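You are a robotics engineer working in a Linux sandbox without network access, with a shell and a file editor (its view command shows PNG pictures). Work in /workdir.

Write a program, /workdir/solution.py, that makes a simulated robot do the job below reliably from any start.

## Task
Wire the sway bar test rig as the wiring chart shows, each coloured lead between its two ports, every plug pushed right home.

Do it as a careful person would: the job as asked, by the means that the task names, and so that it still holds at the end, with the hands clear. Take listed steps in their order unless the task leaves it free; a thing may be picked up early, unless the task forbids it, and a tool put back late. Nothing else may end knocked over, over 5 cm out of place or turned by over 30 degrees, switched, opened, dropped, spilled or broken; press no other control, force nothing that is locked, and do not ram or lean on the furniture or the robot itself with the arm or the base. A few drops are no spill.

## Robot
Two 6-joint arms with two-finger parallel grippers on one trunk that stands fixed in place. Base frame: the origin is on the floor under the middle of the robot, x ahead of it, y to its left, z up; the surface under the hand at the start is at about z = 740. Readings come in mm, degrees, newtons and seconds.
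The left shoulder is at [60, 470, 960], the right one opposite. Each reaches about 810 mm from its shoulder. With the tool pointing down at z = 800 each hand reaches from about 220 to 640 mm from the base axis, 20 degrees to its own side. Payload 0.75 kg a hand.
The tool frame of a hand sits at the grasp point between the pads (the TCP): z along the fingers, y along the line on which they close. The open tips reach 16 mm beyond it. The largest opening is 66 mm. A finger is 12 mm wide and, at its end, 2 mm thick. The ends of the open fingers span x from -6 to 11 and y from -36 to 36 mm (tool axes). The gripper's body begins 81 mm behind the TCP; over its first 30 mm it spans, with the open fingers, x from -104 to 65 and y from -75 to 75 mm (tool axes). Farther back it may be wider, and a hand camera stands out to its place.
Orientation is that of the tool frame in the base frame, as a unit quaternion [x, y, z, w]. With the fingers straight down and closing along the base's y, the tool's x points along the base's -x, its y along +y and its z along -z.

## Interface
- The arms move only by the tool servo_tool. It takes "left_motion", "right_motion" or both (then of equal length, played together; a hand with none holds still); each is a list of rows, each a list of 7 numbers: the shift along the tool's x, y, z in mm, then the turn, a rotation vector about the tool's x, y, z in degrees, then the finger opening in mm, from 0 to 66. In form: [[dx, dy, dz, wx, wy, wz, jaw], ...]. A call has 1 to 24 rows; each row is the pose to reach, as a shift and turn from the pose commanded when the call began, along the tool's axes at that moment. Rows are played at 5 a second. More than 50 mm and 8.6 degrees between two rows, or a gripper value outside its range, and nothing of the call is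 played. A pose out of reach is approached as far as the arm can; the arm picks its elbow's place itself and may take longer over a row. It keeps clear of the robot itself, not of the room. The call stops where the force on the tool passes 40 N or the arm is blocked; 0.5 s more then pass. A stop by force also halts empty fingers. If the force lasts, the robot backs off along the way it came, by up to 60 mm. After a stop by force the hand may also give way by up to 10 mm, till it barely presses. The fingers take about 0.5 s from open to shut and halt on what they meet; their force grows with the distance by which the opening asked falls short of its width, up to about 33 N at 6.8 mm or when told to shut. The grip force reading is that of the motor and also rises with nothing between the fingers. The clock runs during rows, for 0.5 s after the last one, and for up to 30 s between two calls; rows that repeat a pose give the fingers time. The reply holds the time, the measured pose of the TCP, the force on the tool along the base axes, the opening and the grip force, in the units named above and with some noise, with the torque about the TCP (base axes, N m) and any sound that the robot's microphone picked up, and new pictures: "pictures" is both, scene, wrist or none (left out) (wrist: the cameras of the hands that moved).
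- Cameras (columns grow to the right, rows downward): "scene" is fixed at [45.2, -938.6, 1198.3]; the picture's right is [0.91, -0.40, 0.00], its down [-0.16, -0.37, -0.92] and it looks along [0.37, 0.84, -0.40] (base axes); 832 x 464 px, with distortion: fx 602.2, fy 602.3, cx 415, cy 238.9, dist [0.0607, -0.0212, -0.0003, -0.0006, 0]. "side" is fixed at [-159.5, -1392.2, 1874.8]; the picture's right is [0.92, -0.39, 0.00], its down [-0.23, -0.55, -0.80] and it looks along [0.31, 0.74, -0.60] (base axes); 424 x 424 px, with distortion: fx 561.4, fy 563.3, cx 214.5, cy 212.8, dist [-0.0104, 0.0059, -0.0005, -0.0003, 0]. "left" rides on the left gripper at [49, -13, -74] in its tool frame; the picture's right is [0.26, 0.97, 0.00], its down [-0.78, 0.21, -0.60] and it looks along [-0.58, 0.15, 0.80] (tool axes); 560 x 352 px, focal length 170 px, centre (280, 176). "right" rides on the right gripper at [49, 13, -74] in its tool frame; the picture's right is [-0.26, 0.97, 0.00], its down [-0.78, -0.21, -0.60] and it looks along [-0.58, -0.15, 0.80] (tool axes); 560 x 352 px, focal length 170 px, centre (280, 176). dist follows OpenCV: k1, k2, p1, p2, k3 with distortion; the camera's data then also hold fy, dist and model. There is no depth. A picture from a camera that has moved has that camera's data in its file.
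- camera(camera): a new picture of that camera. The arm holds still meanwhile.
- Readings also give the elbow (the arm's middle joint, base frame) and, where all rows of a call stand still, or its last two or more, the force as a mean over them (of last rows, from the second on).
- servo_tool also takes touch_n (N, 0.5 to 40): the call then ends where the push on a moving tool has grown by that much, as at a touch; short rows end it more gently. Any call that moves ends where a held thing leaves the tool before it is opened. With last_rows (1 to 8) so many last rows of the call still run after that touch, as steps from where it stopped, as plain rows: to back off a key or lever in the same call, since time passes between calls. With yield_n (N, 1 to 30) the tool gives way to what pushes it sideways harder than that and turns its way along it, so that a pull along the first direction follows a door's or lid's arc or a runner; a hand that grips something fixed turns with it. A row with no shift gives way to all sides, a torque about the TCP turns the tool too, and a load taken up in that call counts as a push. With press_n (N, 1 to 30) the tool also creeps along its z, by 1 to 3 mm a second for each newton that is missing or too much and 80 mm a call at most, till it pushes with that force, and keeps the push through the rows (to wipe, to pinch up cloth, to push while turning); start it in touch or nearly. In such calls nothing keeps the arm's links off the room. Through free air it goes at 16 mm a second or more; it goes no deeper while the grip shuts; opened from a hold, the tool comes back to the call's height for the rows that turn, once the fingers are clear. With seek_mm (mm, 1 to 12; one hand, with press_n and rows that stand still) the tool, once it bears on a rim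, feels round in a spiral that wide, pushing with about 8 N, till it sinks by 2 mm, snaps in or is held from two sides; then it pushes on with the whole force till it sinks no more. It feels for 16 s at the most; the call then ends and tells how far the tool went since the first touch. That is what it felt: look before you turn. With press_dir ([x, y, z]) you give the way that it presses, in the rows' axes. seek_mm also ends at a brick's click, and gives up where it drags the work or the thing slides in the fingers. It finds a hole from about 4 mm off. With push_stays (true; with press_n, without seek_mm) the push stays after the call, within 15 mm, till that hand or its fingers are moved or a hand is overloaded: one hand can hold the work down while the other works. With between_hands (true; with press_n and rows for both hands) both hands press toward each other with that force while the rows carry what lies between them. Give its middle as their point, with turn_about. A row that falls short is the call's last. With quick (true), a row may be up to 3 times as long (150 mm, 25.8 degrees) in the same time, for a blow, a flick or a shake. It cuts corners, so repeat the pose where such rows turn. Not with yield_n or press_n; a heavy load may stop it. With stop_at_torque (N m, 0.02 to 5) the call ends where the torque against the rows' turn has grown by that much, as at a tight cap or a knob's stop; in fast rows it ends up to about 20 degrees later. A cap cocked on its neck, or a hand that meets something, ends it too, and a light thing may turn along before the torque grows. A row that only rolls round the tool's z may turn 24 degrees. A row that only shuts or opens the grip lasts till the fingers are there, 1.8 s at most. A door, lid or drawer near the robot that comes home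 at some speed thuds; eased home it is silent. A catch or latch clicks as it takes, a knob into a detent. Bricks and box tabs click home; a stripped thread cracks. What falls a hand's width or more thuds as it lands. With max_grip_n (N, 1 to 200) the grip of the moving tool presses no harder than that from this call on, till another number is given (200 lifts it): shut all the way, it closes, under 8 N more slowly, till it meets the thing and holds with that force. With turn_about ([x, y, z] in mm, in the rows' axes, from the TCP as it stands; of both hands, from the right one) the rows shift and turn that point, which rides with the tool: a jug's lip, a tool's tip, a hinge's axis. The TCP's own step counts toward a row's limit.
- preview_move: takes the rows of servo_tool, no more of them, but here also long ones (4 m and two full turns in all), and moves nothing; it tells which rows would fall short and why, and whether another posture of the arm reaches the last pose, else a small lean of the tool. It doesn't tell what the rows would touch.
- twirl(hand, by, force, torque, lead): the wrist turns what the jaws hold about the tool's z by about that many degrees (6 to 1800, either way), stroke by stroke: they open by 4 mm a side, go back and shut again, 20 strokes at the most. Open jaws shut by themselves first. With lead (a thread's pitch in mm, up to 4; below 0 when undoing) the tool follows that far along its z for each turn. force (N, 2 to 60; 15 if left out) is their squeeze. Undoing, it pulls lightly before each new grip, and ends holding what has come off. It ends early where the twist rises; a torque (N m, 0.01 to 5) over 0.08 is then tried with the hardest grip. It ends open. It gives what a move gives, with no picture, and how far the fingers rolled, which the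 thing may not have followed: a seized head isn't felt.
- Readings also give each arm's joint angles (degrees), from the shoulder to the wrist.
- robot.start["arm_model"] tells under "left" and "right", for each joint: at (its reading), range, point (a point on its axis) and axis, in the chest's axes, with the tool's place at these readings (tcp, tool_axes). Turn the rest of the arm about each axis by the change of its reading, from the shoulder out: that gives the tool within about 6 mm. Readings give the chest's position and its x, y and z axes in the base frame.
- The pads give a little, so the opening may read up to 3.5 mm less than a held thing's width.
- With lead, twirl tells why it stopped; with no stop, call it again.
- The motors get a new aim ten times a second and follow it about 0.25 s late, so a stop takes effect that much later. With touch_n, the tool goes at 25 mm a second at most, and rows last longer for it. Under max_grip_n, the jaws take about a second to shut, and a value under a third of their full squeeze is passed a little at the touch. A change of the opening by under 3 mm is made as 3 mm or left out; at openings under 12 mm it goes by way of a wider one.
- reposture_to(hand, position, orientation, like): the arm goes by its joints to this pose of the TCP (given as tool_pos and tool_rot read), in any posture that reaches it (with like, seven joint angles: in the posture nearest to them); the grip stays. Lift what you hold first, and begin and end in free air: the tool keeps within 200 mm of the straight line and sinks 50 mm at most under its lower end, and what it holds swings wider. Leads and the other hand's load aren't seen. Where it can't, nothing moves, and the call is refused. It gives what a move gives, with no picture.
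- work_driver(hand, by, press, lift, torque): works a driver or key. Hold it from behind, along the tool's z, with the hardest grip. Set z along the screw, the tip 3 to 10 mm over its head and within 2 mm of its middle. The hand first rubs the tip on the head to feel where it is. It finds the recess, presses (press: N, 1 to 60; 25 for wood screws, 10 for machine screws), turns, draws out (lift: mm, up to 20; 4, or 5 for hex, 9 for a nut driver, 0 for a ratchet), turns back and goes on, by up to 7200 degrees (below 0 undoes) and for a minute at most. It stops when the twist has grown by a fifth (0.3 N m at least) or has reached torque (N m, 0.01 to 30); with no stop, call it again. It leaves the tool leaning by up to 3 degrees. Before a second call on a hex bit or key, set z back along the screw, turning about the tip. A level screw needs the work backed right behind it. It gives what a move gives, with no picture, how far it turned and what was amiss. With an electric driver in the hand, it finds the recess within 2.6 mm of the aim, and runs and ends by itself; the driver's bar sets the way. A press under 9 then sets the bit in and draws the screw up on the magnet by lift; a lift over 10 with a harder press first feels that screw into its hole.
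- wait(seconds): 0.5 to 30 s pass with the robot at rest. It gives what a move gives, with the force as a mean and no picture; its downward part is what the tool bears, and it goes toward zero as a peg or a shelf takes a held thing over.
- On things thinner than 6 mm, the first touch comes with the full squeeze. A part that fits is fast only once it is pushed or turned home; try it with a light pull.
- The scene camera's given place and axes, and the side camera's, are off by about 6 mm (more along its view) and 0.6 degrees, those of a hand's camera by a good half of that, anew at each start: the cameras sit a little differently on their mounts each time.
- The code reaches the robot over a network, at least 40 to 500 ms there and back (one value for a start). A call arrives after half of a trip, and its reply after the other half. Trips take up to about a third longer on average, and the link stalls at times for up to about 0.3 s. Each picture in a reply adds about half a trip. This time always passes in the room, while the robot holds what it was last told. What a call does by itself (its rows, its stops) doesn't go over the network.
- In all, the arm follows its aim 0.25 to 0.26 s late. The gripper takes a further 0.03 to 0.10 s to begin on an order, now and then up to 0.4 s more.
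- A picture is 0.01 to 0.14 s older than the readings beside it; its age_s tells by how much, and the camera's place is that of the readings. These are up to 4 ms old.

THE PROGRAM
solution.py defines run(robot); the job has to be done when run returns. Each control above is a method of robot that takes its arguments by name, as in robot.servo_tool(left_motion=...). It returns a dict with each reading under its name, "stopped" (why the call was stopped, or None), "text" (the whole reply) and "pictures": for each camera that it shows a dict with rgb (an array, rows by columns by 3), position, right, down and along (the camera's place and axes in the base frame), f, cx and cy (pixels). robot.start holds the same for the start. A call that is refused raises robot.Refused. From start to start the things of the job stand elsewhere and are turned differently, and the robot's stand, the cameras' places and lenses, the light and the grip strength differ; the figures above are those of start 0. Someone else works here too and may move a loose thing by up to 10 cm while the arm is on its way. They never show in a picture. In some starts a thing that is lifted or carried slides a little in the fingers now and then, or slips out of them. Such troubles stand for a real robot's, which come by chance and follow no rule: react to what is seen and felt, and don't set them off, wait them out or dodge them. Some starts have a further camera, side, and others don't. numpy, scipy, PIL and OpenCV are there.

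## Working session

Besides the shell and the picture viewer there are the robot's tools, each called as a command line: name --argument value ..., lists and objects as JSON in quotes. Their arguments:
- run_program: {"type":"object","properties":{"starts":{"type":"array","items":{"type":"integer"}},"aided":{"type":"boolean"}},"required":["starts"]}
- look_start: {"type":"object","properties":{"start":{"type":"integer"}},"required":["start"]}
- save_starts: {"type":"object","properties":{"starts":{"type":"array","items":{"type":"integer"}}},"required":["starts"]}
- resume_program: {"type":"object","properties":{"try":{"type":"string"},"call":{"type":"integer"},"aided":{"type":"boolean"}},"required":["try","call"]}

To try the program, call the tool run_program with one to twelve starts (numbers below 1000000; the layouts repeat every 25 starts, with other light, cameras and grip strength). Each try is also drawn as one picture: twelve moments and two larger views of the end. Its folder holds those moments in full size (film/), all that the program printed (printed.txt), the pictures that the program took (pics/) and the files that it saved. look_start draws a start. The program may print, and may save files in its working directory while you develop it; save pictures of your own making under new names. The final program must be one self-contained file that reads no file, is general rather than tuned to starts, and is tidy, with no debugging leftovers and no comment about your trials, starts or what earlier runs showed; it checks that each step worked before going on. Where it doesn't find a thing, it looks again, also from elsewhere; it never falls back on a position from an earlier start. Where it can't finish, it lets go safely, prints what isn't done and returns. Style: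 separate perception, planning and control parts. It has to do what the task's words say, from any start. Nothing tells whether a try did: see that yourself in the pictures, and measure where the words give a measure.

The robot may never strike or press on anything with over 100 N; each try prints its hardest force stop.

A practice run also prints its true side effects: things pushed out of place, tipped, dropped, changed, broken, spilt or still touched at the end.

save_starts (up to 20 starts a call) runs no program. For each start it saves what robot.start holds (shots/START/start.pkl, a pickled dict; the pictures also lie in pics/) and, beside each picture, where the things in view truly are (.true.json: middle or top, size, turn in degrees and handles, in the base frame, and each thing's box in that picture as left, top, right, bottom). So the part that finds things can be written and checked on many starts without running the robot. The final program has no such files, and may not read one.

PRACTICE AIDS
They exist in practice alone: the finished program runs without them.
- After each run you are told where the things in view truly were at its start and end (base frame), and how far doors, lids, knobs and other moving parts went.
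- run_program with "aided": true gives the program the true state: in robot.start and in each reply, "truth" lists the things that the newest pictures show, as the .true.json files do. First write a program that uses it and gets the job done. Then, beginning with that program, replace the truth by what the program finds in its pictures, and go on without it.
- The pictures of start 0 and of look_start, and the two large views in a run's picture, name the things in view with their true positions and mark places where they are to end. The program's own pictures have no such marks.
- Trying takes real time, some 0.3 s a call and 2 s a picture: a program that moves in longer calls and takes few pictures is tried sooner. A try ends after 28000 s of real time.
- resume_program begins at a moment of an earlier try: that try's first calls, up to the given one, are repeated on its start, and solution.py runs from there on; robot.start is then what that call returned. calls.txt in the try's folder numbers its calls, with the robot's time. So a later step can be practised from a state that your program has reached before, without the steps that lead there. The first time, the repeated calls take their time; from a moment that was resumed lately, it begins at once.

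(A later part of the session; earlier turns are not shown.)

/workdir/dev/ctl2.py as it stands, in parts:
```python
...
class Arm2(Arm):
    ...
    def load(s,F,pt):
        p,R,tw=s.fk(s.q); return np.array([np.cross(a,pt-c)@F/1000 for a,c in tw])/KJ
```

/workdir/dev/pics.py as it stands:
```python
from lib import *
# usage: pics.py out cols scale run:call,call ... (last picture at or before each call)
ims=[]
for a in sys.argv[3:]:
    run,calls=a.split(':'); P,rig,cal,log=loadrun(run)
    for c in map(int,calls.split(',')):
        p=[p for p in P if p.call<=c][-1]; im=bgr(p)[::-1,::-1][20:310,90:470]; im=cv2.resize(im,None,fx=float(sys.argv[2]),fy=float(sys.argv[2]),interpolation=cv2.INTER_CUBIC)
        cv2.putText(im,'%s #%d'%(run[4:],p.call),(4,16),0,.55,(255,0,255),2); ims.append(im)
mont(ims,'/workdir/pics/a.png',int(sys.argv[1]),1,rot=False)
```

View /workdir/pics/a.png

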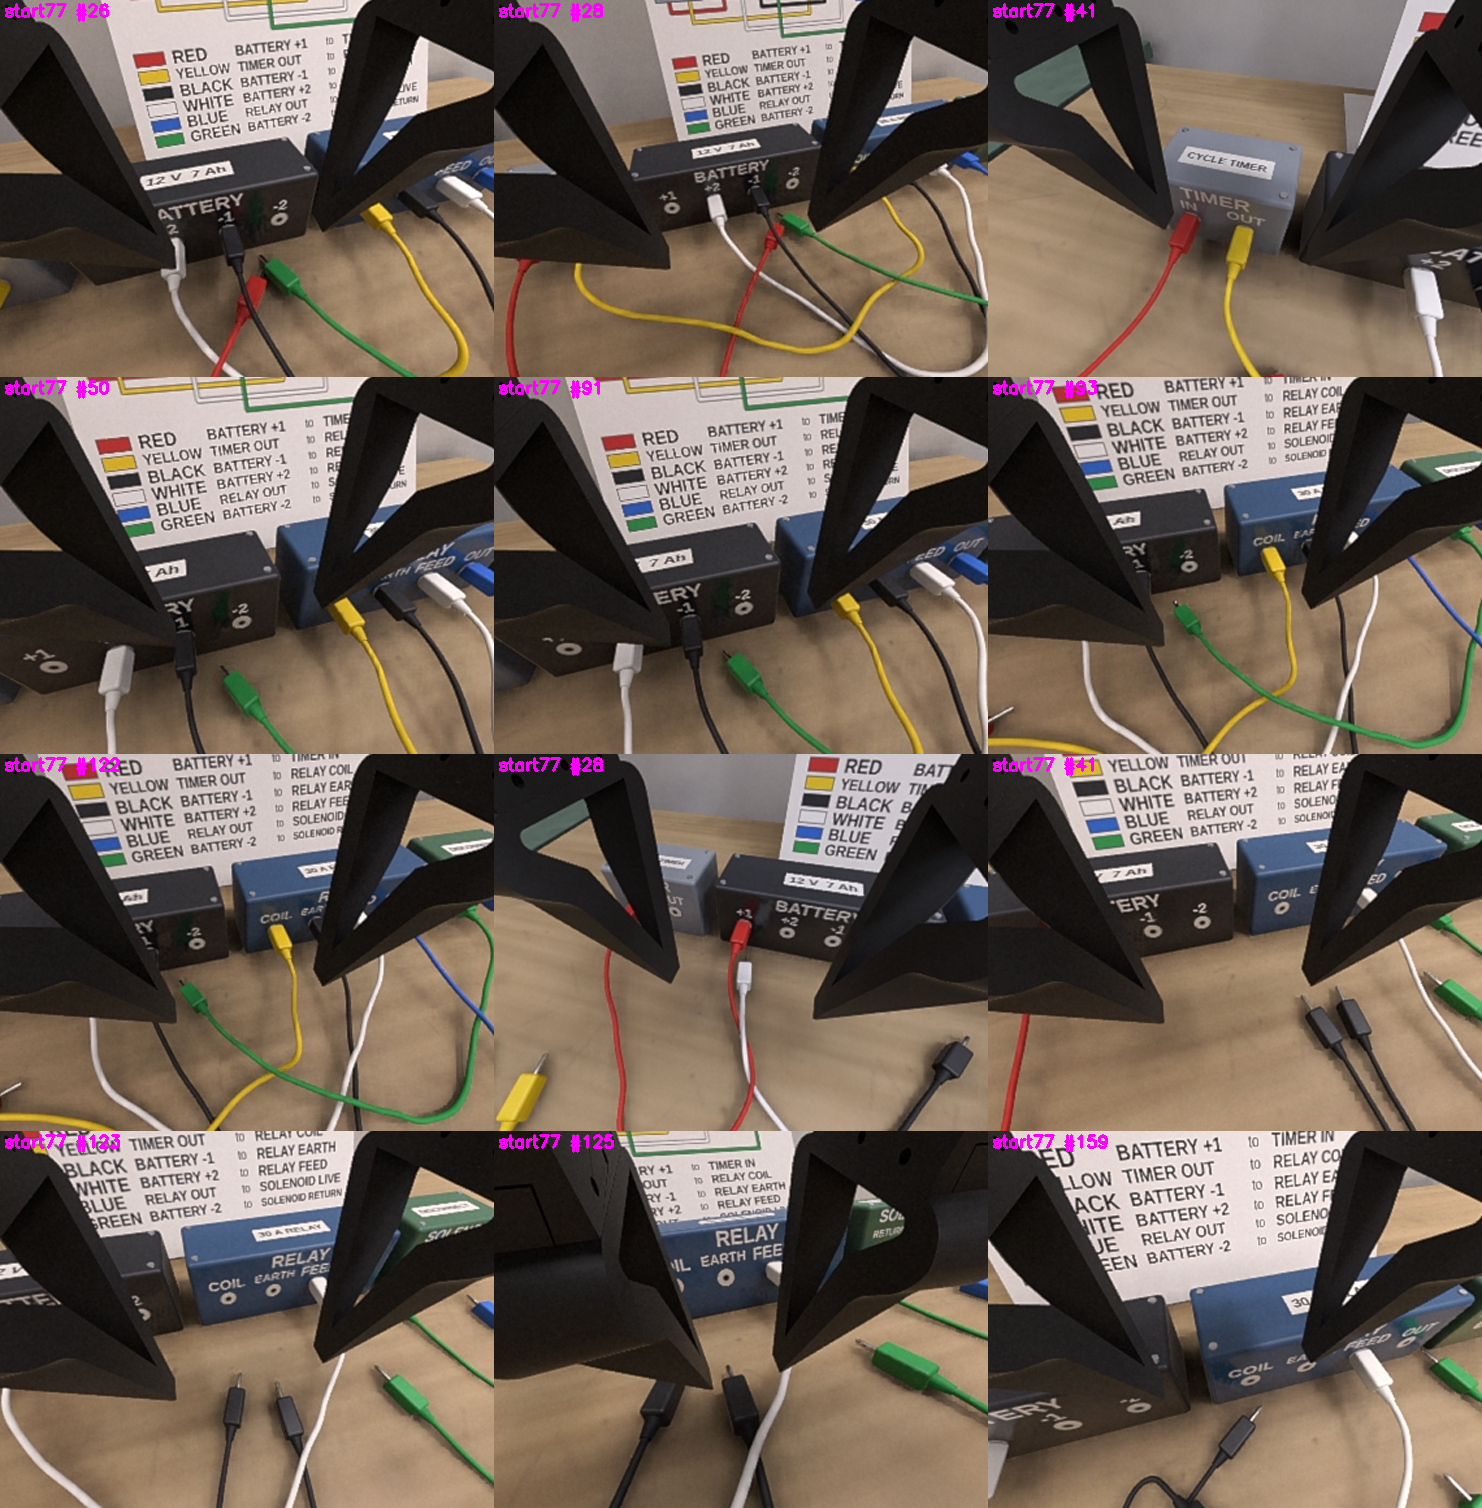

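```bash
cd /workdir; python3 - <<'EOF'
import pickle,numpy as np
np.set_printoptions(suppress=True,precision=0,linewidth=200)
log=pickle.load(open('runs/024_start77/log.pkl','rb'))
for i,(n,kw,r) in enumerate(log[:27]):
    print(i,n,list(kw)[:1],r['clock'],np.array(r['left_tool_pos']),np.array(r['right_tool_pos']),r['stopped'],list(r['pictures']), [l for l in r['text'].split('\n') if 'heard' in l])
EOF
ls runs/024_start77/pics | grep png | sed -n '1,400p' | tail -48 | head -20 | tr '\n' ' '; python3 dev/pics.py 3 1.0 024_start77:6,8,10,12,14,16
```

```text
0 start [] 1236.8 [316. 382. 975.] [489. -23. 851.] None ['right'] []
1 reposture_to ['hand'] 1237.6 [315. 382. 974.] [489. -23. 851.] None [] []
2 reposture_to ['hand'] 1238.4 [315. 382. 974.] [486. -26. 841.] None [] []
3 servo_tool ['right_motion'] 1242.0 [314. 382. 974.] [ 385. -428.  869.] None [] []
4 servo_tool ['right_motion'] 1242.7 [314. 382. 974.] [ 385. -428.  869.] None ['right'] []
5 servo_tool ['right_motion'] 1244.5 [314. 382. 974.] [ 476. -430.  866.] None [] []
6 servo_tool ['right_motion'] 1245.3 [314. 382. 973.] [ 476. -430.  866.] None ['right'] []
7 servo_tool ['right_motion'] 1247.6 [314. 382. 973.] [ 475. -249.  868.] None [] []
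8 servo_tool ['right_motion'] 1248.4 [314. 382. 973.] [ 475. -249.  868.] None ['right'] []
9 servo_tool ['right_motion'] 1250.2 [314. 382. 973.] [ 384. -248.  871.] None [] []
10 servo_tool ['right_motion'] 1251.0 [314. 382. 973.] [ 384. -248.  871.] None ['right'] []
11 servo_tool ['right_motion'] 1253.8 [313. 382. 972.] [386. -82. 869.] None [] []
12 servo_tool ['right_motion'] 1254.5 [313. 382. 972.] [386. -82. 869.] None ['right'] []
13 servo_tool ['right_motion'] 1256.9 [314. 382. 972.] [478. -82. 870.] None [] []
14 servo_tool ['right_motion'] 1257.7 [314. 382. 972.] [478. -82. 870.] None ['right'] []
15 servo_tool ['right_motion'] 1261.3 [314. 382. 972.] [ 328. -378.  983.] None [] []
16 servo_tool ['left_motion'] 1264.9 [477.  75. 865.] [ 327. -379.  982.] None [] []
17 servo_tool ['left_motion'] 1265.7 [477.  75. 865.] [ 327. -379.  982.] None ['left'] []
18 servo_tool ['left_motion'] 1267.5 [384.  76. 865.] [ 327. -379.  982.] None [] []
19 servo_tool ['left_motion'] 1268.3 [384.  76. 865.] [ 327. -379.  982.] None ['left'] []
20 servo_tool ['left_motion'] 1270.7 [385. 246. 868.] [ 327. -378.  982.] None [] []
21 servo_tool ['left_motion'] 1271.5 [385. 246. 868.] [ 327. -378.  982.] None ['left'] []
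22 servo_tool ['left_motion'] 1273.6 [474. 245. 867.] [ 326. -379.  982.] None [] []
23 servo_tool ['left_motion'] 1274.4 [475. 245. 867.] [ 326. -379.  981.] None ['left'] []
24 servo_tool ['left_motion'] 1277.0 [320. 382. 976.] [ 326. -379.  981.] None [] []
25 servo_tool ['right_motion'] 1280.7 [319. 383. 976.] [481. -21. 854.] None [] []
26 servo_tool ['right_motion'] 1281.5 [319. 383. 976.] [481. -21. 854.] None ['right'] []
714_right.png 718_right.png 720_right.png 722_right.png 724_right.png 726_right.png 729_right.png 732_left.png 734_left.png 736_left.png 738_left.png 741_right.png 743_right.png 756_left.png 758_left.png 760_left.png 762_left.png 766_right.png 768_right.png 770_right.png 
```

View /workdir/pics/a.png

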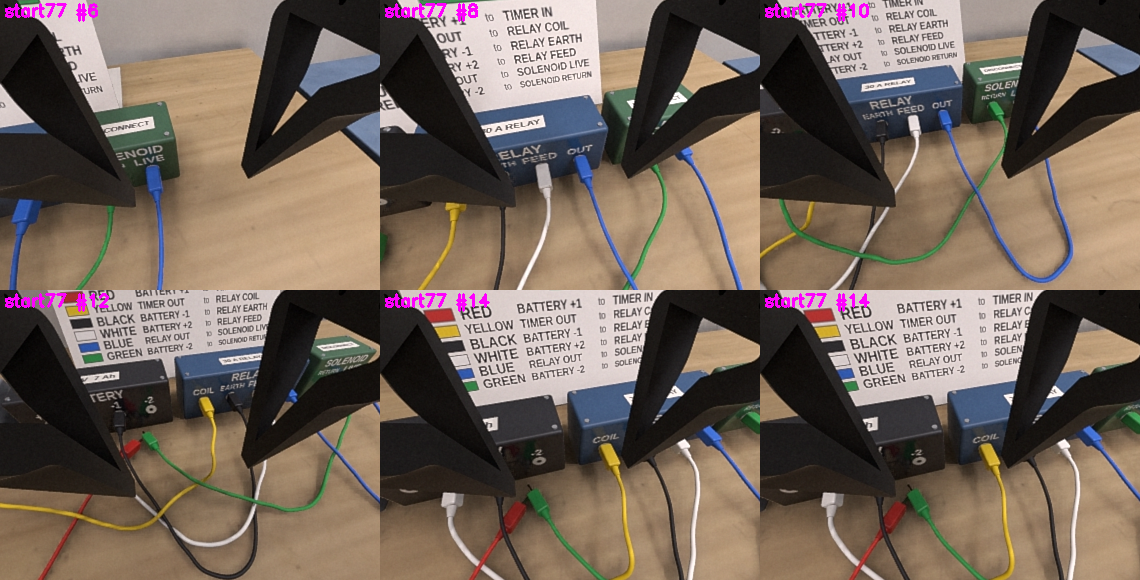

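```bash
cd /workdir; wc -l src/*; cat src/a_geometry.py src/b_calib.py
```

```text
  128 src/a_geometry.py
  210 src/b_calib.py
  303 src/c_plugs.py
   63 src/c_wiring.py
  396 src/d_plan.py
   26 src/dbg.py
  269 src/e_arm.py
  436 src/f_job.py
 1831 total
"""Wires the sway bar test rig as its chart shows.

The file has five parts: geometry, perception, planning, control, and the job that joins them.
Lengths are in mm, angles in degrees and forces in N; places are in the base frame unless noted.
"""
import itertools
from collections import Counter
from contextlib import suppress
from dataclasses import dataclass, field, replace

import cv2
import numpy as np
from scipy import ndimage
from scipy.optimize import least_squares
from scipy.spatial.transform import Rotation

# ======================================================================================
# Geometry
# ======================================================================================

X, Y, Z = np.eye(3)
SIDES = {"left": 1, "right": -1}
REAL_JOINTS = [0, 1, 3, 4, 5, 6]


def turn(vector):
    """The rotation matrix of a rotation vector."""
    return cv2.Rodrigues(np.radians(np.asarray(vector, float)))[0]


def turn_vector(matrix):
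    """The rotation vector of a rotation matrix."""
    return Rotation.from_matrix(matrix).as_rotvec(degrees=True)


def length(vector):
    return np.linalg.norm(vector, axis=-1)


def unit(vector):
    return vector / np.maximum(length(vector), 1e-9)[..., None]


def box_corners(xs, ys, zs):
    return np.array(list(itertools.product(xs, ys, zs)), float)


class Pose:
    """A place and its axes. `a @ b` carries a pose or points b from a's frame into a's parent's."""

    def __init__(self, p=(0, 0, 0), R=np.eye(3)):
        self.p, self.R = np.array(p, float), R

    def __matmul__(self, other):
        if isinstance(other, Pose):
            return Pose(self.R @ other.p + self.p, self.R @ other.R)
        return np.asarray(other, float) @ self.R.T + self.p

    def inverse(self):
        return Pose(-self.R.T @ self.p, self.R.T)

    def shifted(self, shift):
        return Pose(self.p + shift, self.R)

    def toward(self, other, share):
        """The pose that lies this share of the way to another."""
        return Pose(self.p + share * (other.p - self.p), self.R @ turn(share * turn_vector(self.R.T @ other.R)))

    @property
    def heading(self):
        return np.degrees(np.arctan2(self.R[1, 0], self.R[0, 0]))

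    @property
    def pitch(self):
        return np.degrees(np.arcsin(np.clip(self.R[2, 0], -1, 1)))


def lying(place, heading, pitch=0.0):
    """The pose whose x axis has this heading and rises by this pitch."""
    return Pose(place, turn(heading * Z) @ turn(-pitch * Y))


def hand_pose(place, heading=0.0, tilt=20.0, roll=0.0):
    """A tool pose with the fingers down, their tips tilted forward and rolled about the heading."""
    return Pose(place, turn(heading * Z) @ turn(roll * X) @ turn(-tilt * Y) @ np.diag([-1.0, 1.0, -1.0]))


class Kinematics:
    """One arm's chain of joints."""

    def __init__(self, model, chest):
        self.points = chest @ np.array(model["point"])[REAL_JOINTS]
        self.axes = unit(np.array(model["axis"])[REAL_JOINTS] @ chest.R.T)
        self.rest = np.array(model["at"])[REAL_JOINTS]
        self.limits = np.array(model["range"])[REAL_JOINTS]
        self.tool = chest @ Pose(model["tcp"], Rotation.from_matrix(np.transpose(model["tool_axes"])).as_matrix())

    def _chain(self, joints):
        moved, axes, points = Pose(), [], []
        for axis, point, angle in zip(self.axes, self.points, joints - self.rest):
            axes.append(moved.R @ axis)
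            points.append(moved @ point)
            R = turn(axis * angle)
            moved = moved @ Pose(point - R @ point, R)
        return moved @ self.tool, np.array(axes), np.array(points)

    def forward(self, joints):
        return self._chain(joints)[0]

    def inverse(self, pose, joints):
        """The joint angles, near the given ones, that come closest to a tool pose."""
        joints = np.array(joints, float)
        for _ in range(40):
            tool, axes, points = self._chain(joints)
            error = np.r_[pose.p - tool.p, 3 * turn_vector(pose.R @ tool.R.T)]
            if abs(error).max() < 0.01:
                break
            jacobian = np.c_[np.radians(np.cross(axes, tool.p - points)), 3 * axes].T
            change = np.linalg.solve(jacobian.T @ jacobian + 0.01 * np.eye(6), jacobian.T @ error)
            joints += change * min(1, 15 / max(abs(change).max(), 1e-9))
        return joints

    def torques(self, joints, force, place):
        """The joint torques (N m) with which the tool exerts a force at a place."""
        _, axes, points = self._chain(joints)
        return np.cross(axes, place - points) @ force / 1000


# ======================================================================================
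# Perception: pictures, the rig, and how the arms and their cameras truly sit
# ======================================================================================

# The rig's frame lies in the middle of its row of sockets, with x pointing into the boxes.
SOCKET_Y = 300.0 - np.array([0, 45, 125, 170, 215, 260, 340, 385, 430, 475, 555, 600])
SOCKETS = SOCKET_Y[:, None] * Y
SOCKET_HEIGHT = 35.0
RING_RADIUS, HOLE_RADIUS = 8.0, 2.7
RIG_BOUNDS = np.array([(-1.5, -338, -SOCKET_HEIGHT - 1), (90, 338, 42)])

# A finger in the tool frame, with y counted outward from its pad: two convex parts, and two straight edges.
FINGER_BLADE = np.array([[-3, 0.5, 16], [-3, 2.5, 16], [8, 0.5, 16], [8, 2.7, 16],
                         [-28, 7.5, -54], [-20, 26, -40], [20, 5, -39], [18.5, 26, -38]])
FINGER_ROOT = np.array([[20, 5, -39], [19.5, 26, -38], [26, 6, -44], [26, 28, -44], [28, 7, -52], [28, 30, -52],
                        [-28, 7.5, -54], [-25, 30, -54], [-22, 8, -81], [19, 8, -81], [22, 42, -81], [-22, 42, -81]])
FINGER_EDGES = np.array([[[-4.8, 1.1, 10], [-26.7, 7.3, -50]], [[9.0, 4.7, 11], [17.8, 23.0, -32]]])


def on_finger(points, finger, gap):
    """Points of a finger (+1 or -1) in the tool frame, at this opening."""
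    return (points + gap / 2 * Y) * [1, finger, 1]


class Picture:
    """A hand camera's picture. `camera` is where it was taken from: x right, y down, z along."""

    def __init__(self, data, tool, joints, gap):
        self.rgb = np.asarray(data["rgb"], np.float32)
        self.focal, self.centre = data["f"], np.array([data["cx"], data["cy"]]) - 0.5
        self.joints, self.gap, self.tool = joints, gap, tool
        self.camera = Pose(data["position"], np.transpose([data["right"], data["down"], data["along"]]))
        self.given_mount = tool.inverse() @ self.camera

    def project(self, points, camera=None):
        seen = (camera or self.camera).inverse() @ points
        return self.focal * seen[..., :2] / np.maximum(seen[..., 2:], 1.0) + self.centre

    def sample(self, image, pixels):
        pixels = pixels.astype(np.float32)
        return cv2.remap(image, pixels[..., 0], pixels[..., 1], cv2.INTER_LINEAR)

    def on_plane(self, pixels, point, normal):
        """Where the rays through some pixels meet a plane."""
        rays = np.c_[(pixels - self.centre) / self.focal, np.ones(len(pixels))] @ self.camera.R.T
        return self.camera.p + rays * ((point - self.camera.p) @ normal / (rays @ normal))[:, None]

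    def shows(self, pixels, margin=0):
        size = np.array(self.rgb.shape[1::-1])
        return ((pixels >= margin) & (pixels <= size - 1 - margin)).all(-1)

    def covered_by(self, solids, margin=0):
        """The mask of the pixels that some convex solids cover."""
        mask = np.zeros(self.rgb.shape[:2], np.uint8)
        for corners in solids:
            points = np.linspace(corners[:, None], corners, 9).reshape(-1, 3)
            points = points[(points - self.camera.p) @ self.camera.R[:, 2] > 3]
            if len(points):
                outline = cv2.convexHull(np.rint(16 * self.project(points).clip(-2e4, 2e4)).astype(np.int32))
                cv2.fillConvexPoly(mask, outline, 1, shift=4)
        return cv2.dilate(mask, np.ones((3, 3), np.uint8), iterations=margin) > 0

    def fingers(self):
        return [self.tool @ on_finger(part, finger, self.gap) for finger in (1, -1)
                for part in (FINGER_BLADE, FINGER_ROOT)]


class Calibration:
    """An arm's joint offsets (6), the turn (3) and shift (3) of its camera's mount, and the lean of its stand (2)."""

    SPREAD = np.array([3.0] * 6 + [0.4] * 3 + [3.0] * 3 + [0.4] * 2)

    def __init__(self, kinematics, values=0 * SPREAD):
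        self.kinematics, self.values = kinematics, values
        shoulder = kinematics.points[1]
        self.stand = Pose(shoulder, turn([*values[12:], 0])) @ Pose(-shoulder)

    def tool(self, joints):
        """Where the tool truly is at these joint readings."""
        return self.stand @ self.kinematics.forward(joints + self.values[:6])

    def joints(self, tool, near):
        """The joint readings at which the tool truly is at this pose."""
        return self.kinematics.inverse(self.stand.inverse() @ tool, near + self.values[:6]) - self.values[:6]

    def mount(self, picture):
        given = picture.given_mount
        return Pose(given.p + self.values[9:12], turn(self.values[6:9]) @ given.R)

    def camera(self, picture):
        return self.tool(picture.joints) @ self.mount(picture)

    def place(self, picture):
        """Gives a picture the true poses of its tool and camera."""
        picture.tool, picture.camera = self.tool(picture.joints), self.camera(picture)
        return picture


def peak_offset(before, peak, after):
    return 0.5 * (before - after) / min(before - 2 * peak + after, -1e-9)


def find_rings(picture, rig, middle=0.0, reach=(480, 80), least=0.72):
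    """The pixels of the white socket rings in a part of the rig's face."""
    step, half = 0.7, 17
    radius = np.hypot(*np.mgrid[-half:half + 1, -half:half + 1]) * step
    ring = np.clip((RING_RADIUS - radius) / step + 0.5, 0, 1) * np.clip((radius - HOLE_RADIUS) / step + 0.5, 0, 1)
    ring = cv2.GaussianBlur(ring.astype(np.float32), (0, 0), 0.9 / step)
    zs, ys = np.mgrid[-reach[1]:reach[1]:step, middle - reach[0]:middle + reach[0]:step]
    face = picture.sample(picture.rgb.min(2), picture.project(rig @ np.dstack([0 * ys, ys, zs])))
    score = cv2.matchTemplate(face, ring, cv2.TM_CCOEFF_NORMED)
    found = []
    for i, j in np.argwhere((score == ndimage.maximum_filter(score, 15)) & (score > least)):
        inner = 0 < i < score.shape[0] - 1 and 0 < j < score.shape[1] - 1
        if inner and face[i:i + 2 * half, j:j + 2 * half].std() > 6:
            found.append([0, ys[0, j + half] + step * peak_offset(*score[i, j - 1:j + 2]),
                          zs[i + half, 0] + step * peak_offset(*score[i - 1:i + 2, j])])
    pixels = picture.project(rig @ np.reshape(found, (-1, 3)))
    pixels = pixels[picture.shows(pixels, 8)]
    columns, rows = np.rint(pixels).astype(int).T
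    return pixels[~picture.covered_by(picture.fingers(), 6)[rows, columns]]


def name_rings_by_pattern(picture, pixels, rig):
    """Pairs (socket, pixel), from the uneven spacing of the sockets; none where that is in doubt."""
    if len(pixels) < 5:
        return []
    first, second = np.array(list(itertools.permutations(range(len(pixels)), 2))).T
    upper, lower = np.array(list(itertools.combinations(range(12), 2))).T
    scores = {}
    for swing in np.arange(-9, 10, 3):
        face = rig @ Pose(R=turn(swing * Z))
        local = face.inverse() @ picture.on_plane(pixels, face.p, face.R[:, 0])
        rings = local[:, 1] + 1j * local[:, 2]
        scale = (rings[second] - rings[first])[:, None] / (SOCKET_Y[lower] - SOCKET_Y[upper])
        for pair, span in np.argwhere(abs(scale - 1) < 0.35):
            along = (rings - rings[first[pair]]) / scale[pair, span] + SOCKET_Y[upper[span]]
            distance = abs(along[:, None] - SOCKET_Y)
            near = np.flatnonzero(distance.min(1) < 4)
            naming = tuple(zip(distance.argmin(1)[near], near))
            shift = abs(rings[near] - along[near]).mean()
            score = (1 - (distance.min(1)[near] / 4) ** 2).sum() - (shift / 120) ** 2
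            scores[naming] = max(score, scores.get(naming, score))
    best = max(scores, key=scores.get, default=())
    rival = max((score for naming, score in scores.items() if not set(naming) & set(best)), default=0)
    return [(socket, pixels[i]) for socket, i in best] if len(best) >= 5 and scores[best] > rival + 0.5 else []


def name_rings_by_place(picture, pixels, rig, tolerance=12.0):
    """Pairs (socket, pixel) of the rings that lie where a socket is expected."""
    distance = length(picture.on_plane(pixels, rig.p, rig.R[:, 0])[:, None] - rig @ SOCKETS)
    return [(row.argmin(), pixel) for row, pixel in zip(distance, pixels) if row.min() < tolerance]


def count_explained(picture, named, rig, calibration):
    """How many of a picture's named rings lie right where a rig's pose and a calibration put them."""
    expected = picture.project(rig @ SOCKETS[[socket for socket, _ in named]], calibration.camera(picture))
    return (length(expected - [pixel for _, pixel in named]) < 0.8).sum()


def find_finger_edges(pictures):
    """Triples (finger, edge, pixels) along the fingers' outlines, which stay sharp in the pictures' mean."""
    picture, grey = pictures[0], np.mean([p.rgb.mean(2) for p in pictures], axis=0)
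    shares, offsets = np.linspace(0, 1, 30), np.arange(-30, 30.1, 0.5)
    steps = np.arange(len(offsets))
    lines = np.rint(steps[:, None, None] + (steps - steps[:, None])[..., None] * shares).astype(int)
    found = []
    for finger, edge in itertools.product((1, -1), FINGER_EDGES):
        start, end, inside = picture.project(on_finger(np.r_[edge, [[0, 8, -15]]], finger, picture.gap),
                                             picture.given_mount)
        normal = unit(end - start)[::-1] * [1, -1]
        normal *= np.sign((start - inside) @ normal)
        pixels = start + shares[:, None] * (end - start)
        profile = picture.sample(grey, pixels[:, None] + offsets[:, None] * normal)
        rise = np.maximum(ndimage.gaussian_filter1d(profile, 2.5, axis=1, order=1), 1e-3)
        support = np.sqrt(rise)[np.arange(len(shares)), lines].sum(-1)
        line = lines[np.unravel_index(support.argmax(), support.shape)]
        weight = rise ** 3 * (abs(steps - line[:, None]) <= 4)
        found.append((finger, edge, pixels + (weight @ offsets / weight.sum(1))[:, None] * normal))
    return found


def adjust(calibrations, rig, sightings, edges):
    """Fits both arms' calibrations and the rig's pose to what was seen.

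    sightings: triples (side, picture, named rings); edges: for each side, a picture and its finger edges.
    """
    def unpack(values):
        fitted = {side: Calibration(calibrations[side].kinematics, part)
                  for side, part in zip(SIDES, np.split(values[4:], 2))}
        return fitted, lying(values[:3], values[3])

    def misfit(values):
        fitted, pose = unpack(values)
        parts = [values[4:] / np.tile(Calibration.SPREAD, 2), [(values[2] - rig.p[2]) / 2]]
        for side, picture, named in sightings:
            expected = picture.project(pose @ SOCKETS[[socket for socket, _ in named]], fitted[side].camera(picture))
            parts.append((expected - [pixel for _, pixel in named]).ravel() / 0.2)
        for side, (picture, found) in edges.items():
            for finger, edge, pixels in found:
                start, end = picture.project(on_finger(edge, finger, picture.gap), fitted[side].mount(picture))
                parts.append((pixels[::3] - start) @ (unit(end - start)[::-1] * [1, -1]) / 0.6)
        return np.concatenate(parts)

    values = np.concatenate([rig.p, [rig.heading]] + [calibrations[side].values for side in SIDES])
    for loss in ("soft_l1", "cauchy"):
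        values = least_squares(misfit, values, loss=loss, f_scale=2, max_nfev=25, ftol=1e-4).x
    return unpack(values)
```

```bash
cd /workdir; cat src/c_plugs.py src/c_wiring.py
```

```text
# ======================================================================================
# Perception: leads and plugs
# ======================================================================================

GREYS = {"white", "black"}
COLOURS = ("red", "yellow", "green", "blue", "white", "black")


def rod(start, start_radius, end, end_radius):
    """The corners of a round piece along x."""
    angles = np.radians(np.arange(0, 360, 30))
    return np.array([[x, radius * np.cos(a), radius * np.sin(a)]
                     for x, radius in ((start, start_radius), (end, end_radius)) for a in angles])


# A plug's frame lies half way between the end of its boot and the tip of its pin, with x along the pin.
PLUG_HALF_WIDTH, PIN_TIP, PIN_LENGTH = 7.0, 28.0, 16.0
PLUG_BODY = np.concatenate([box_corners((-16, 12), (-5.3, 5.3), (-5.3, 5.3)),
                            box_corners((-14.5, 10.5), (-6.8, 6.8), (-5.3, 5.3)),
                            box_corners((-14.5, 10.5), (-5.3, 5.3), (-6.8, 6.8))])
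PLUG_BOOT, PLUG_CORD, PLUG_PIN = rod(-28, 2.7, -16, 4.5), rod(-38, 2, -28, 2), rod(12, 2, 27.5, 2)
PLUG_SPACE = box_corners((-34, 28), (-11, 11), (-10, 11))
AROUND_X, AROUND_Y = np.mgrid[-42:17.0, -24:25.0]
SHADE_SHIFT = 1.3 * X  # the shade at a plug's near end makes its colour show so much too far back


def ramp(value, none, full):
    return np.clip((value - none) / (full - none), 0, 1)


def table_height(rig):
    return rig.p[2] - SOCKET_HEIGHT


def at_socket(rig, socket, depth=PIN_LENGTH, roll=0.0):
    """The pose of a plug whose pin is so deep in a socket."""
    return rig @ Pose(SOCKETS[socket] + (depth - PIN_TIP) * X, turn(roll * X))


def on_bench(points, rig):
    """Whether places lie on the part of the table where leads can be."""
    x, y, _ = np.moveaxis(rig.inverse() @ points, -1, 0)
    return (x > -290) & (x < 110) & (abs(y) < 540)


def behind_rig(points, eye, rig):
    """Whether the rig's boxes hide some places from an eye."""
    points, eye = rig.inverse() @ points, rig.inverse() @ eye
    shares = (RIG_BOUNDS - eye) / (points - eye + 1e-9)[..., None, :]
    enter, leave = shares.min(-2).max(-1), shares.max(-2).min(-1)
    return (enter < leave) & (leave > 0) & (enter < 1)


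class View:
    """A picture sorted by colour. `shares` tells for each lead's colour how much of each pixel has it."""

    def __init__(self, picture, rig, solids=()):
        self.picture = picture
        height, width = picture.rgb.shape[:2]
        pixels = np.mgrid[:height, :width][::-1].reshape(2, -1).T
        ground = picture.on_plane(pixels, table_height(rig) * Z, Z).reshape(height, width, 3)
        ahead = (ground - picture.camera.p) @ picture.camera.R[:, 2] > 0
        self.hidden = picture.covered_by([*picture.fingers(), *solids], 1)
        self.hidden |= ~(ahead & on_bench(ground, rig)) | behind_rig(ground, picture.camera.p, rig)
        self.shares, self.tinted = self._sort(cv2.GaussianBlur(picture.rgb, (0, 0), 0.7), ~self.hidden)
        self.things = np.minimum(sum(self.shares.values()), 1)

    @staticmethod
    def _sort(rgb, shown):
        """Hues are judged against the wood, which cancels the camera's cast and the shadows."""
        hues = rgb[shown] / (rgb[shown][:, 1:2] + 1e-3)
        logs = np.log(rgb / np.median(hues, axis=0) + 4)
        redder, bluer, light = logs[..., 0] - logs[..., 1], logs[..., 2] - logs[..., 1], np.log(rgb.mean(2) + 4)
        wood = shown & (np.hypot(redder, bluer) < 0.07) & (light > np.median(light[shown]) - 0.8)
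        weight = wood.astype(np.float32) + 1e-4
        wood_light = np.where(wood, light, np.median(light[shown]))
        light -= cv2.GaussianBlur(wood_light * weight, (0, 0), 11) / cv2.GaussianBlur(weight, (0, 0), 11)
        shares = {"red": ramp(redder, 0.15, 0.6),
                  "yellow": ramp(-bluer, 0.15, 0.55) * ramp(abs(redder), 0.35, 0.25),
                  "green": ramp(-redder - 0.5 * bluer, 0.22, 0.6) * ramp(-redder, 0.25, 0.35) * ramp(bluer, 0.35, 0.2),
                  "blue": ramp(bluer, 0.3, 0.6) * ramp(-redder, 0.15, 0.25)}
        plain = 1 - cv2.dilate(np.max(list(shares.values()), axis=0), np.ones((5, 5), np.uint8))
        grey = ramp(0.8 * bluer - 0.45 * redder, 0.04, 0.16)
        shares["white"] = plain * grey * ramp(light, -0.3, -0.1)
        shares["black"] = plain * np.maximum(grey * ramp(light, -0.15, -0.35), ramp(light, -0.6, -1.0))
        return {colour: np.float32(share * shown) for colour, share in shares.items()}, np.float32(1 - plain)

    def telling(self, colour):
        """How far each pixel can tell whether a thing of this colour lies there, since nothing else covers it."""
        covered = np.maximum(self.things - self.shares[colour], self.tinted * (colour in GREYS))
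        return np.float32(~self.hidden * (1 - covered.clip(0, 1)))

    def at(self, image, places):
        """What an image of this view has at a list or a grid of places; 0 outside of it."""
        pixels = self.picture.project(places)
        return self.picture.sample(np.float32(image), pixels if pixels.ndim == 3 else pixels[None])

    def metal_at_pin(self, plug):
        """How much of a plug's pin shows in a grey that is not its lead's colour."""
        greys = sum(self.shares[grey] for grey in GREYS - {plug.colour})
        return self.at(greys, plug.pose @ box_corners(range(17, 27), (-1, 0, 1), [0])).mean()

    def shows_well(self, pose):
        """Whether a plug at this pose would show whole, and steeply from above."""
        body, offset = pose @ PLUG_BODY, self.picture.camera.p - pose.p
        in_view = length(offset) < 1.4 * offset[2] and self.picture.shows(self.picture.project(body), 10).all()
        return in_view and self.at(self.hidden, body).max() == 0

    def from_above(self, image, xs, ys, height):
        """An image of this view, laid on a level grid."""
        return self.at(image, np.dstack([*np.meshgrid(xs, ys, indexing="ij"), np.full((len(xs), len(ys)), height)]))


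class Outline:
    """Compares a plug's outline, at poses near a given one, with the pixels of its colour in a view.

    The pixels of a twin, a second plug of that colour at a known pose, are left out.
    """

    def __init__(self, view, colour, pose, reach=38.0, twin=None):
        self.picture = view.picture
        region = self.picture.covered_by([pose @ box_corners((-reach, reach), (-reach / 2, reach / 2), (-12, 12))])
        rows, columns = np.nonzero(region)
        self.scale = self.picture.focal / length(pose.p - self.picture.camera.p)
        self.pixels = np.c_[columns, rows].astype(np.float32)
        self.share, self.weight = view.shares[colour][region], view.telling(colour)[region]
        self.least_body_share = 0.6 if colour == "black" else 0.85  # the gloss on a black plug hides its colour
        if twin is not None:
            self.weight = self.weight * (self.distance(twin) > 1.5)

    def distance(self, pose, parts=(PLUG_BODY, PLUG_BOOT, PLUG_CORD)):
        """How many pixels each pixel lies outside the outline."""
        distances = []
        for part in parts:
            corners = cv2.convexHull(self.picture.project(pose @ part).astype(np.float32))[:, 0]
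            normals = unit(np.roll(corners, -1, axis=0) - corners)[:, ::-1] * np.float32([1, -1])
            distances.append((normals @ self.pixels.T - (corners * normals).sum(1)[:, None]).max(0))
        return np.min(distances, axis=0)

    def misfit(self, *poses, bleed=0.0):
        """`bleed` is by how many pixels the colour spreads beyond the plugs."""
        distance = np.min([self.distance(pose) for pose in poses], axis=0).astype(float)
        return self.weight * (ramp(distance - bleed, 1.2, -1.2) - self.share)

    def judge(self, pose):
        """The match, about 1 for a true plug and 0 for none, and the area (mm2) of the body that shows."""
        distance = self.distance(pose) / self.scale
        body = self.weight * (self.distance(pose, [PLUG_BODY]) < -0.5)
        boot = self.weight * (self.distance(pose, [PLUG_BOOT, PLUG_CORD]) < -0.5) * (body == 0)
        rim = self.weight * (distance > 1.5) * (distance < 5)
        body_share, boot_share, rim_share = (part @ self.share / (part.sum() + 3) for part in (body, boot, rim))
        match = 0.25 * boot_share - 0.5 * max(0, self.least_body_share - body_share)
        alone, on_its_cord = 0.75 * body_share - rim_share, 0.55 * body_share - 0.25 * rim_share
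        return match + max(alone, on_its_cord), body.sum() / self.scale ** 2


def fit_plug(outline, pose, spread):
    """Refines a plug's pose. `spread` tells how far it may be off: shifts along and turns about its axes."""
    spread = np.array(spread, float)
    free = np.flatnonzero(spread)

    def moved(values):
        change = np.zeros(6)
        change[free] = values[:-1] - 100
        return pose @ Pose(change[:3], turn(change[3:]))

    def misfit(values):
        return np.r_[outline.misfit(moved(values), bleed=values[-1] - 100), (values - 100) / np.r_[spread[free], 1]]

    return moved(least_squares(misfit, np.full(len(free) + 1, 100.0), diff_step=1e-3, max_nfev=12, xtol=1e-4).x)


@dataclass
class Plug:
    colour: str
    pose: Pose
    match: float = 1.0
    area: float = 0.0
    clutter: np.ndarray = None

    @property
    def likely(self):
        return self.match > 0.6 and self.area > 100

    @property
    def trust(self):
        return self.match * min(self.area / 350, 1) ** 0.5


def clutter_around(view, colour, pose):
    """How much of other things shows on a plug and beside it, at AROUND_X by AROUND_Y in its frame."""
    own = view.picture.covered_by([pose @ part for part in (PLUG_BODY, PLUG_BOOT, PLUG_CORD, PLUG_PIN)], 3)
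    others = np.where(own, sum(share for name, share in view.shares.items()
                               if name != colour and {name, colour} != GREYS), view.things)
    heights = np.where(abs(AROUND_Y) <= PLUG_HALF_WIDTH, PLUG_HALF_WIDTH, -4.0)
    return view.at(others, pose @ np.dstack([AROUND_X, AROUND_Y, heights]))


def follow_cord(view, plug):
    """Places along a plug's cord as far as it shows.

    Each has a pose with x toward the plug, the way from the plug's middle, and how much hides or crowds the cord there.
    """
    step, bends, own = 6.0, np.radians([0, 10, -10, 22, -22]), view.shares[plug.colour]
    gain = own + 0.4 * (1 - view.telling(plug.colour)) - 0.45
    ways, angles, scores = plug.pose @ [[[-30, 0, -3]]], np.radians([plug.pose.heading + 180]), np.zeros(1)
    for _ in range(24):
        angles = angles[:, None] + bends
        ends = ways[:, -1:] + step * np.dstack([np.cos(angles), np.sin(angles), 0 * angles])
        scores = scores[:, None] + view.at(gain, ends) - 3 * bends ** 2
        best = np.unravel_index(np.argsort(-scores, axis=None)[:150], scores.shape)
        ways, angles, scores = np.concatenate([ways[best[0]], ends[best][:, None]], 1), angles[best], scores[best]
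    way, places, xs = ways[0], [], range(-9, 10, 3)
    for i in range(1, np.cumsum(view.at(gain, way)).argmax()):
        place = lying(way[i], np.degrees(np.arctan2(*(way[i - 1] - way[i + 1])[1::-1])))
        beside = view.at(view.things + view.hidden, place @ box_corners(xs, (-14, -11, -8, 8, 11, 14), [0])).mean()
        along = view.at(view.things - own, place @ box_corners(xs, range(-6, 7, 2), [0])).mean()
        places.append((place, 30 + step * i, 1 - view.at(own, way[i - 1:i + 2]).min() + 4 * (beside + along)))
    return places


def thick_places(view, colour, rig):
    """The middles of the patches of a colour on the table that are thicker than a cord."""
    camera, height = view.picture.camera.p, table_height(rig) + PLUG_HALF_WIDTH
    reach = 1.6 * (camera[2] - height)
    xs, ys = (np.arange(middle - reach, middle + reach) for middle in camera[:2])
    disc = cv2.getStructuringElement(cv2.MORPH_ELLIPSE, (11, 11)).astype(np.float32)
    thick, telling = (cv2.filter2D(view.from_above(image, xs, ys, height), -1, disc / disc.sum())
                      for image in (view.shares[colour], view.telling(colour)))
    middles = cv2.GaussianBlur(thick, (0, 0), 4) * (thick > 0.62 * np.maximum(telling, 0.6))
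    places = [np.array([xs[i], ys[j], height])
              for i, j in np.argwhere((middles == ndimage.maximum_filter(middles, 13)) & (middles > 0))]
    return [place for place in places if length(place - camera) < 2 * (camera[2] - height)]


def plug_at(view, colour, place, twin=None):
    """The plug that fits the pixels round a place best; where its two ends look alike, the pin's metal decides."""
    guesses = [lying(place, heading) @ Pose(on * X) for heading in range(0, 360, 15) for on in (2, -7, 11)]
    around = Outline(view, colour, guesses[0], 60, twin)
    guess, plugs = min(guesses, key=lambda pose: length(around.misfit(pose))), []
    for start in (guess, guess @ Pose(-4 * X, turn(180 * Z))):
        pose = fit_plug(Outline(view, colour, start, twin=twin), start, (10, 10, 0, 0, 0, 30))
        plugs.append(Plug(colour, pose, *Outline(view, colour, pose, twin=twin).judge(pose)))
    return max(plugs, key=lambda plug: (plug.likely, plug.trust + 0.2 * view.metal_at_pin(plug)))


def pair_at(view, place, plug):
    """The two plugs, side by side, that fit the pixels round a place better than a doubtful single one, or None."""
    around = Outline(view, plug.colour, plug.pose, 80)
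    guesses = [[lying(place, heading) @ Pose((2 + side * stagger, side * 8, 0)) for side in (1, -1)]
               for heading in range(0, 360, 15) for stagger in (0, 4, -4, 8, -8)]
    guess = min(guesses, key=lambda poses: length(around.misfit(*poses)))
    if length(around.misfit(*guess)) > length(around.misfit(plug.pose)):
        return None
    first, second = (Plug(plug.colour, pose) for pose in guess)
    for _ in range(3):
        first, second = second, plug_at(view, plug.colour, first.pose @ (-2 * X), twin=second.pose)
    pair = distinct([first, second])
    return pair if len(pair) == 2 and all(one.match > 0.72 and one.area > 200 for one in pair) else None


def find_plugs(view, colour, rig):
    """The plugs of one colour that lie on the table in a view. Two that lie close together show as one patch."""
    found = []
    for place in thick_places(view, colour, rig):
        plug = plug_at(view, colour, place)
        doubtful = plug.match < 0.8 and plug.area > 200
        found += (pair_at(view, place, plug) if doubtful else None) or [plug]
    return distinct([replace(plug, pose=plug.pose @ Pose(SHADE_SHIFT), clutter=clutter_around(view, colour, plug.pose))
                     for plug in found if plug.likely])


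def distinct(plugs):
    """The plugs, best first, without those that lie where a better one does."""
    kept = []
    for plug in sorted(plugs, key=lambda plug: -plug.trust):
        if all(length(plug.pose.p - other.pose.p) > 12 for other in kept):
            kept.append(plug)
    return kept


def next_to(plug, plugs, reach):
    """Of some plugs, the nearest one of a plug's colour within this reach of it, or None."""
    near = [other for other in plugs if other.colour == plug.colour and length(other.pose.p - plug.pose.p) < reach]
    return min(near, key=lambda other: length(other.pose.p - plug.pose.p), default=None)


def seated_depth(view, colour, rig, socket):
    """How deep the pin of a plug of this colour sticks in a socket, or None where that doesn't show well."""
    outline = Outline(view, colour, at_socket(rig, socket, PIN_LENGTH / 2))
    pose = min((at_socket(rig, socket, depth) for depth in range(0, 22, 2)), key=lambda p: length(outline.misfit(p)))
    pose = fit_plug(outline, pose, (5, 0.3, 0, 0, 0, 0.5))
    depth, (match, area) = (rig.inverse() @ pose @ (PIN_TIP * X + SHADE_SHIFT))[0], outline.judge(pose)
    dbg("  seated", socket, colour, depth, match, area)
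    return depth if match > 0.7 and area > 150 else None


def ring_shows(picture, rig, socket):
    """Whether a socket's ring shows whole, which it does not behind a plug that is home."""
    rings = find_rings(picture, rig, SOCKET_Y[socket], reach=(24, 24))
    return any(named == socket for named, _ in name_rings_by_place(picture, rings, rig, tolerance=6))


# ======================================================================================
# Perception: the chart
# ======================================================================================

# The chart draws the rig's four boxes to scale, with a white dot for each socket and a coloured line below it.
CHART = Pose((170, 0, 130), turn(27 * Y))
CHART_BOXES = ((0, 1), (2, 5), (6, 9), (10, 11))
INK_HUES = {"red": (-0.82, 0.38, 0.44), "yellow": (-0.52, -0.29, 0.81),
            "green": (0.46, -0.81, 0.35), "blue": (0.58, 0.21, -0.79)}


def name_ink(ink):
    """The colour of an ink that takes these shares of red, green and blue from the paper."""
    hue = ink - ink.mean()
    if length(hue) > 0.05:
        return max(INK_HUES, key=lambda colour: hue @ INK_HUES[colour])
    return "black" if ink.mean() > 0.32 else "white"


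def draw_boxes(scale):
    """The chart's boxes and dots at so many pixels to a mm of the rig, and the pixels of the dots."""
    def pixel(y, z):
        return np.rint(scale * np.c_[345 - y, 78 - z + 0 * y]).astype(int)

    drawing, dots = np.ones(pixel(-345, -22)[0, ::-1], np.float32), pixel(SOCKET_Y, 0)
    for first, last in CHART_BOXES:
        corners = pixel(SOCKET_Y[first] + 30, 69)[0], pixel(SOCKET_Y[last] - 30, -16)[0]
        cv2.rectangle(drawing, *(corner.tolist() for corner in corners), 0.3 if first else 0.5, -1)
    for dot in dots:
        cv2.circle(drawing, dot.tolist(), round(9 * scale), 1.0, -1)
    return cv2.GaussianBlur(drawing, (0, 0), 3 * scale), dots


def best_match(image, pattern):
    """How well a pattern matches where it does best, and its corner's pixel there."""
    grain = np.float32(5 * (np.indices(image.shape).sum(0) % 2))  # keeps blank parts from matching anything
    _, score, _, corner = cv2.minMaxLoc(cv2.matchTemplate(image + grain, pattern, cv2.TM_CCOEFF_NORMED))
    return score, np.array(corner)


def read_chart(picture, rig):
    """The colour that the chart gives each socket, or None where the picture leaves a doubt."""
    zs, ys = np.mgrid[220:-120:-1.0, 330:-330:-1.0]
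    board = picture.sample(picture.rgb, picture.project(rig @ CHART @ np.dstack([0 * ys, ys, zs])))
    board = cv2.copyMakeBorder(cv2.GaussianBlur(board, (0, 0), 0.8), *[20] * 4, cv2.BORDER_CONSTANT)
    grey = board.mean(2)
    scale = max(np.arange(0.36, 0.75, 0.01), key=lambda scale: best_match(grey, draw_boxes(scale)[0])[0])
    drawing, dots = draw_boxes(scale)
    score, corner = best_match(grey, drawing)
    if score < 0.5 or corner.min() < 8 or (corner + drawing.shape[::-1] > np.array(grey.shape[::-1]) - 15).any():
        return None
    colours = []
    for first, last in CHART_BOXES:
        top, left, right = round(52 * scale), dots[first, 0] - round(40 * scale), dots[last, 0] + round(40 * scale)
        near = grey[corner[1] + top - 6:corner[1] + len(drawing) + 6, corner[0] + left - 8:corner[0] + right + 8]
        shift = best_match(near, drawing[top:, left:right])[1] - (8, 6)
        for column, row in dots[first:last + 1] + corner + shift + (0, round(25 * scale)):
            strip = board[row - 1:row + 2, column - round(22 * scale):column + round(22 * scale) + 1].mean(0)
            inks = 1 - strip / (np.percentile(strip, 85, axis=0) + 1)
            colours.append(name_ink(max(inks[len(inks) // 2 - 4:len(inks) // 2 + 5], key=np.sum)))
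    return colours if sorted(colours) == sorted(2 * COLOURS) else None
```

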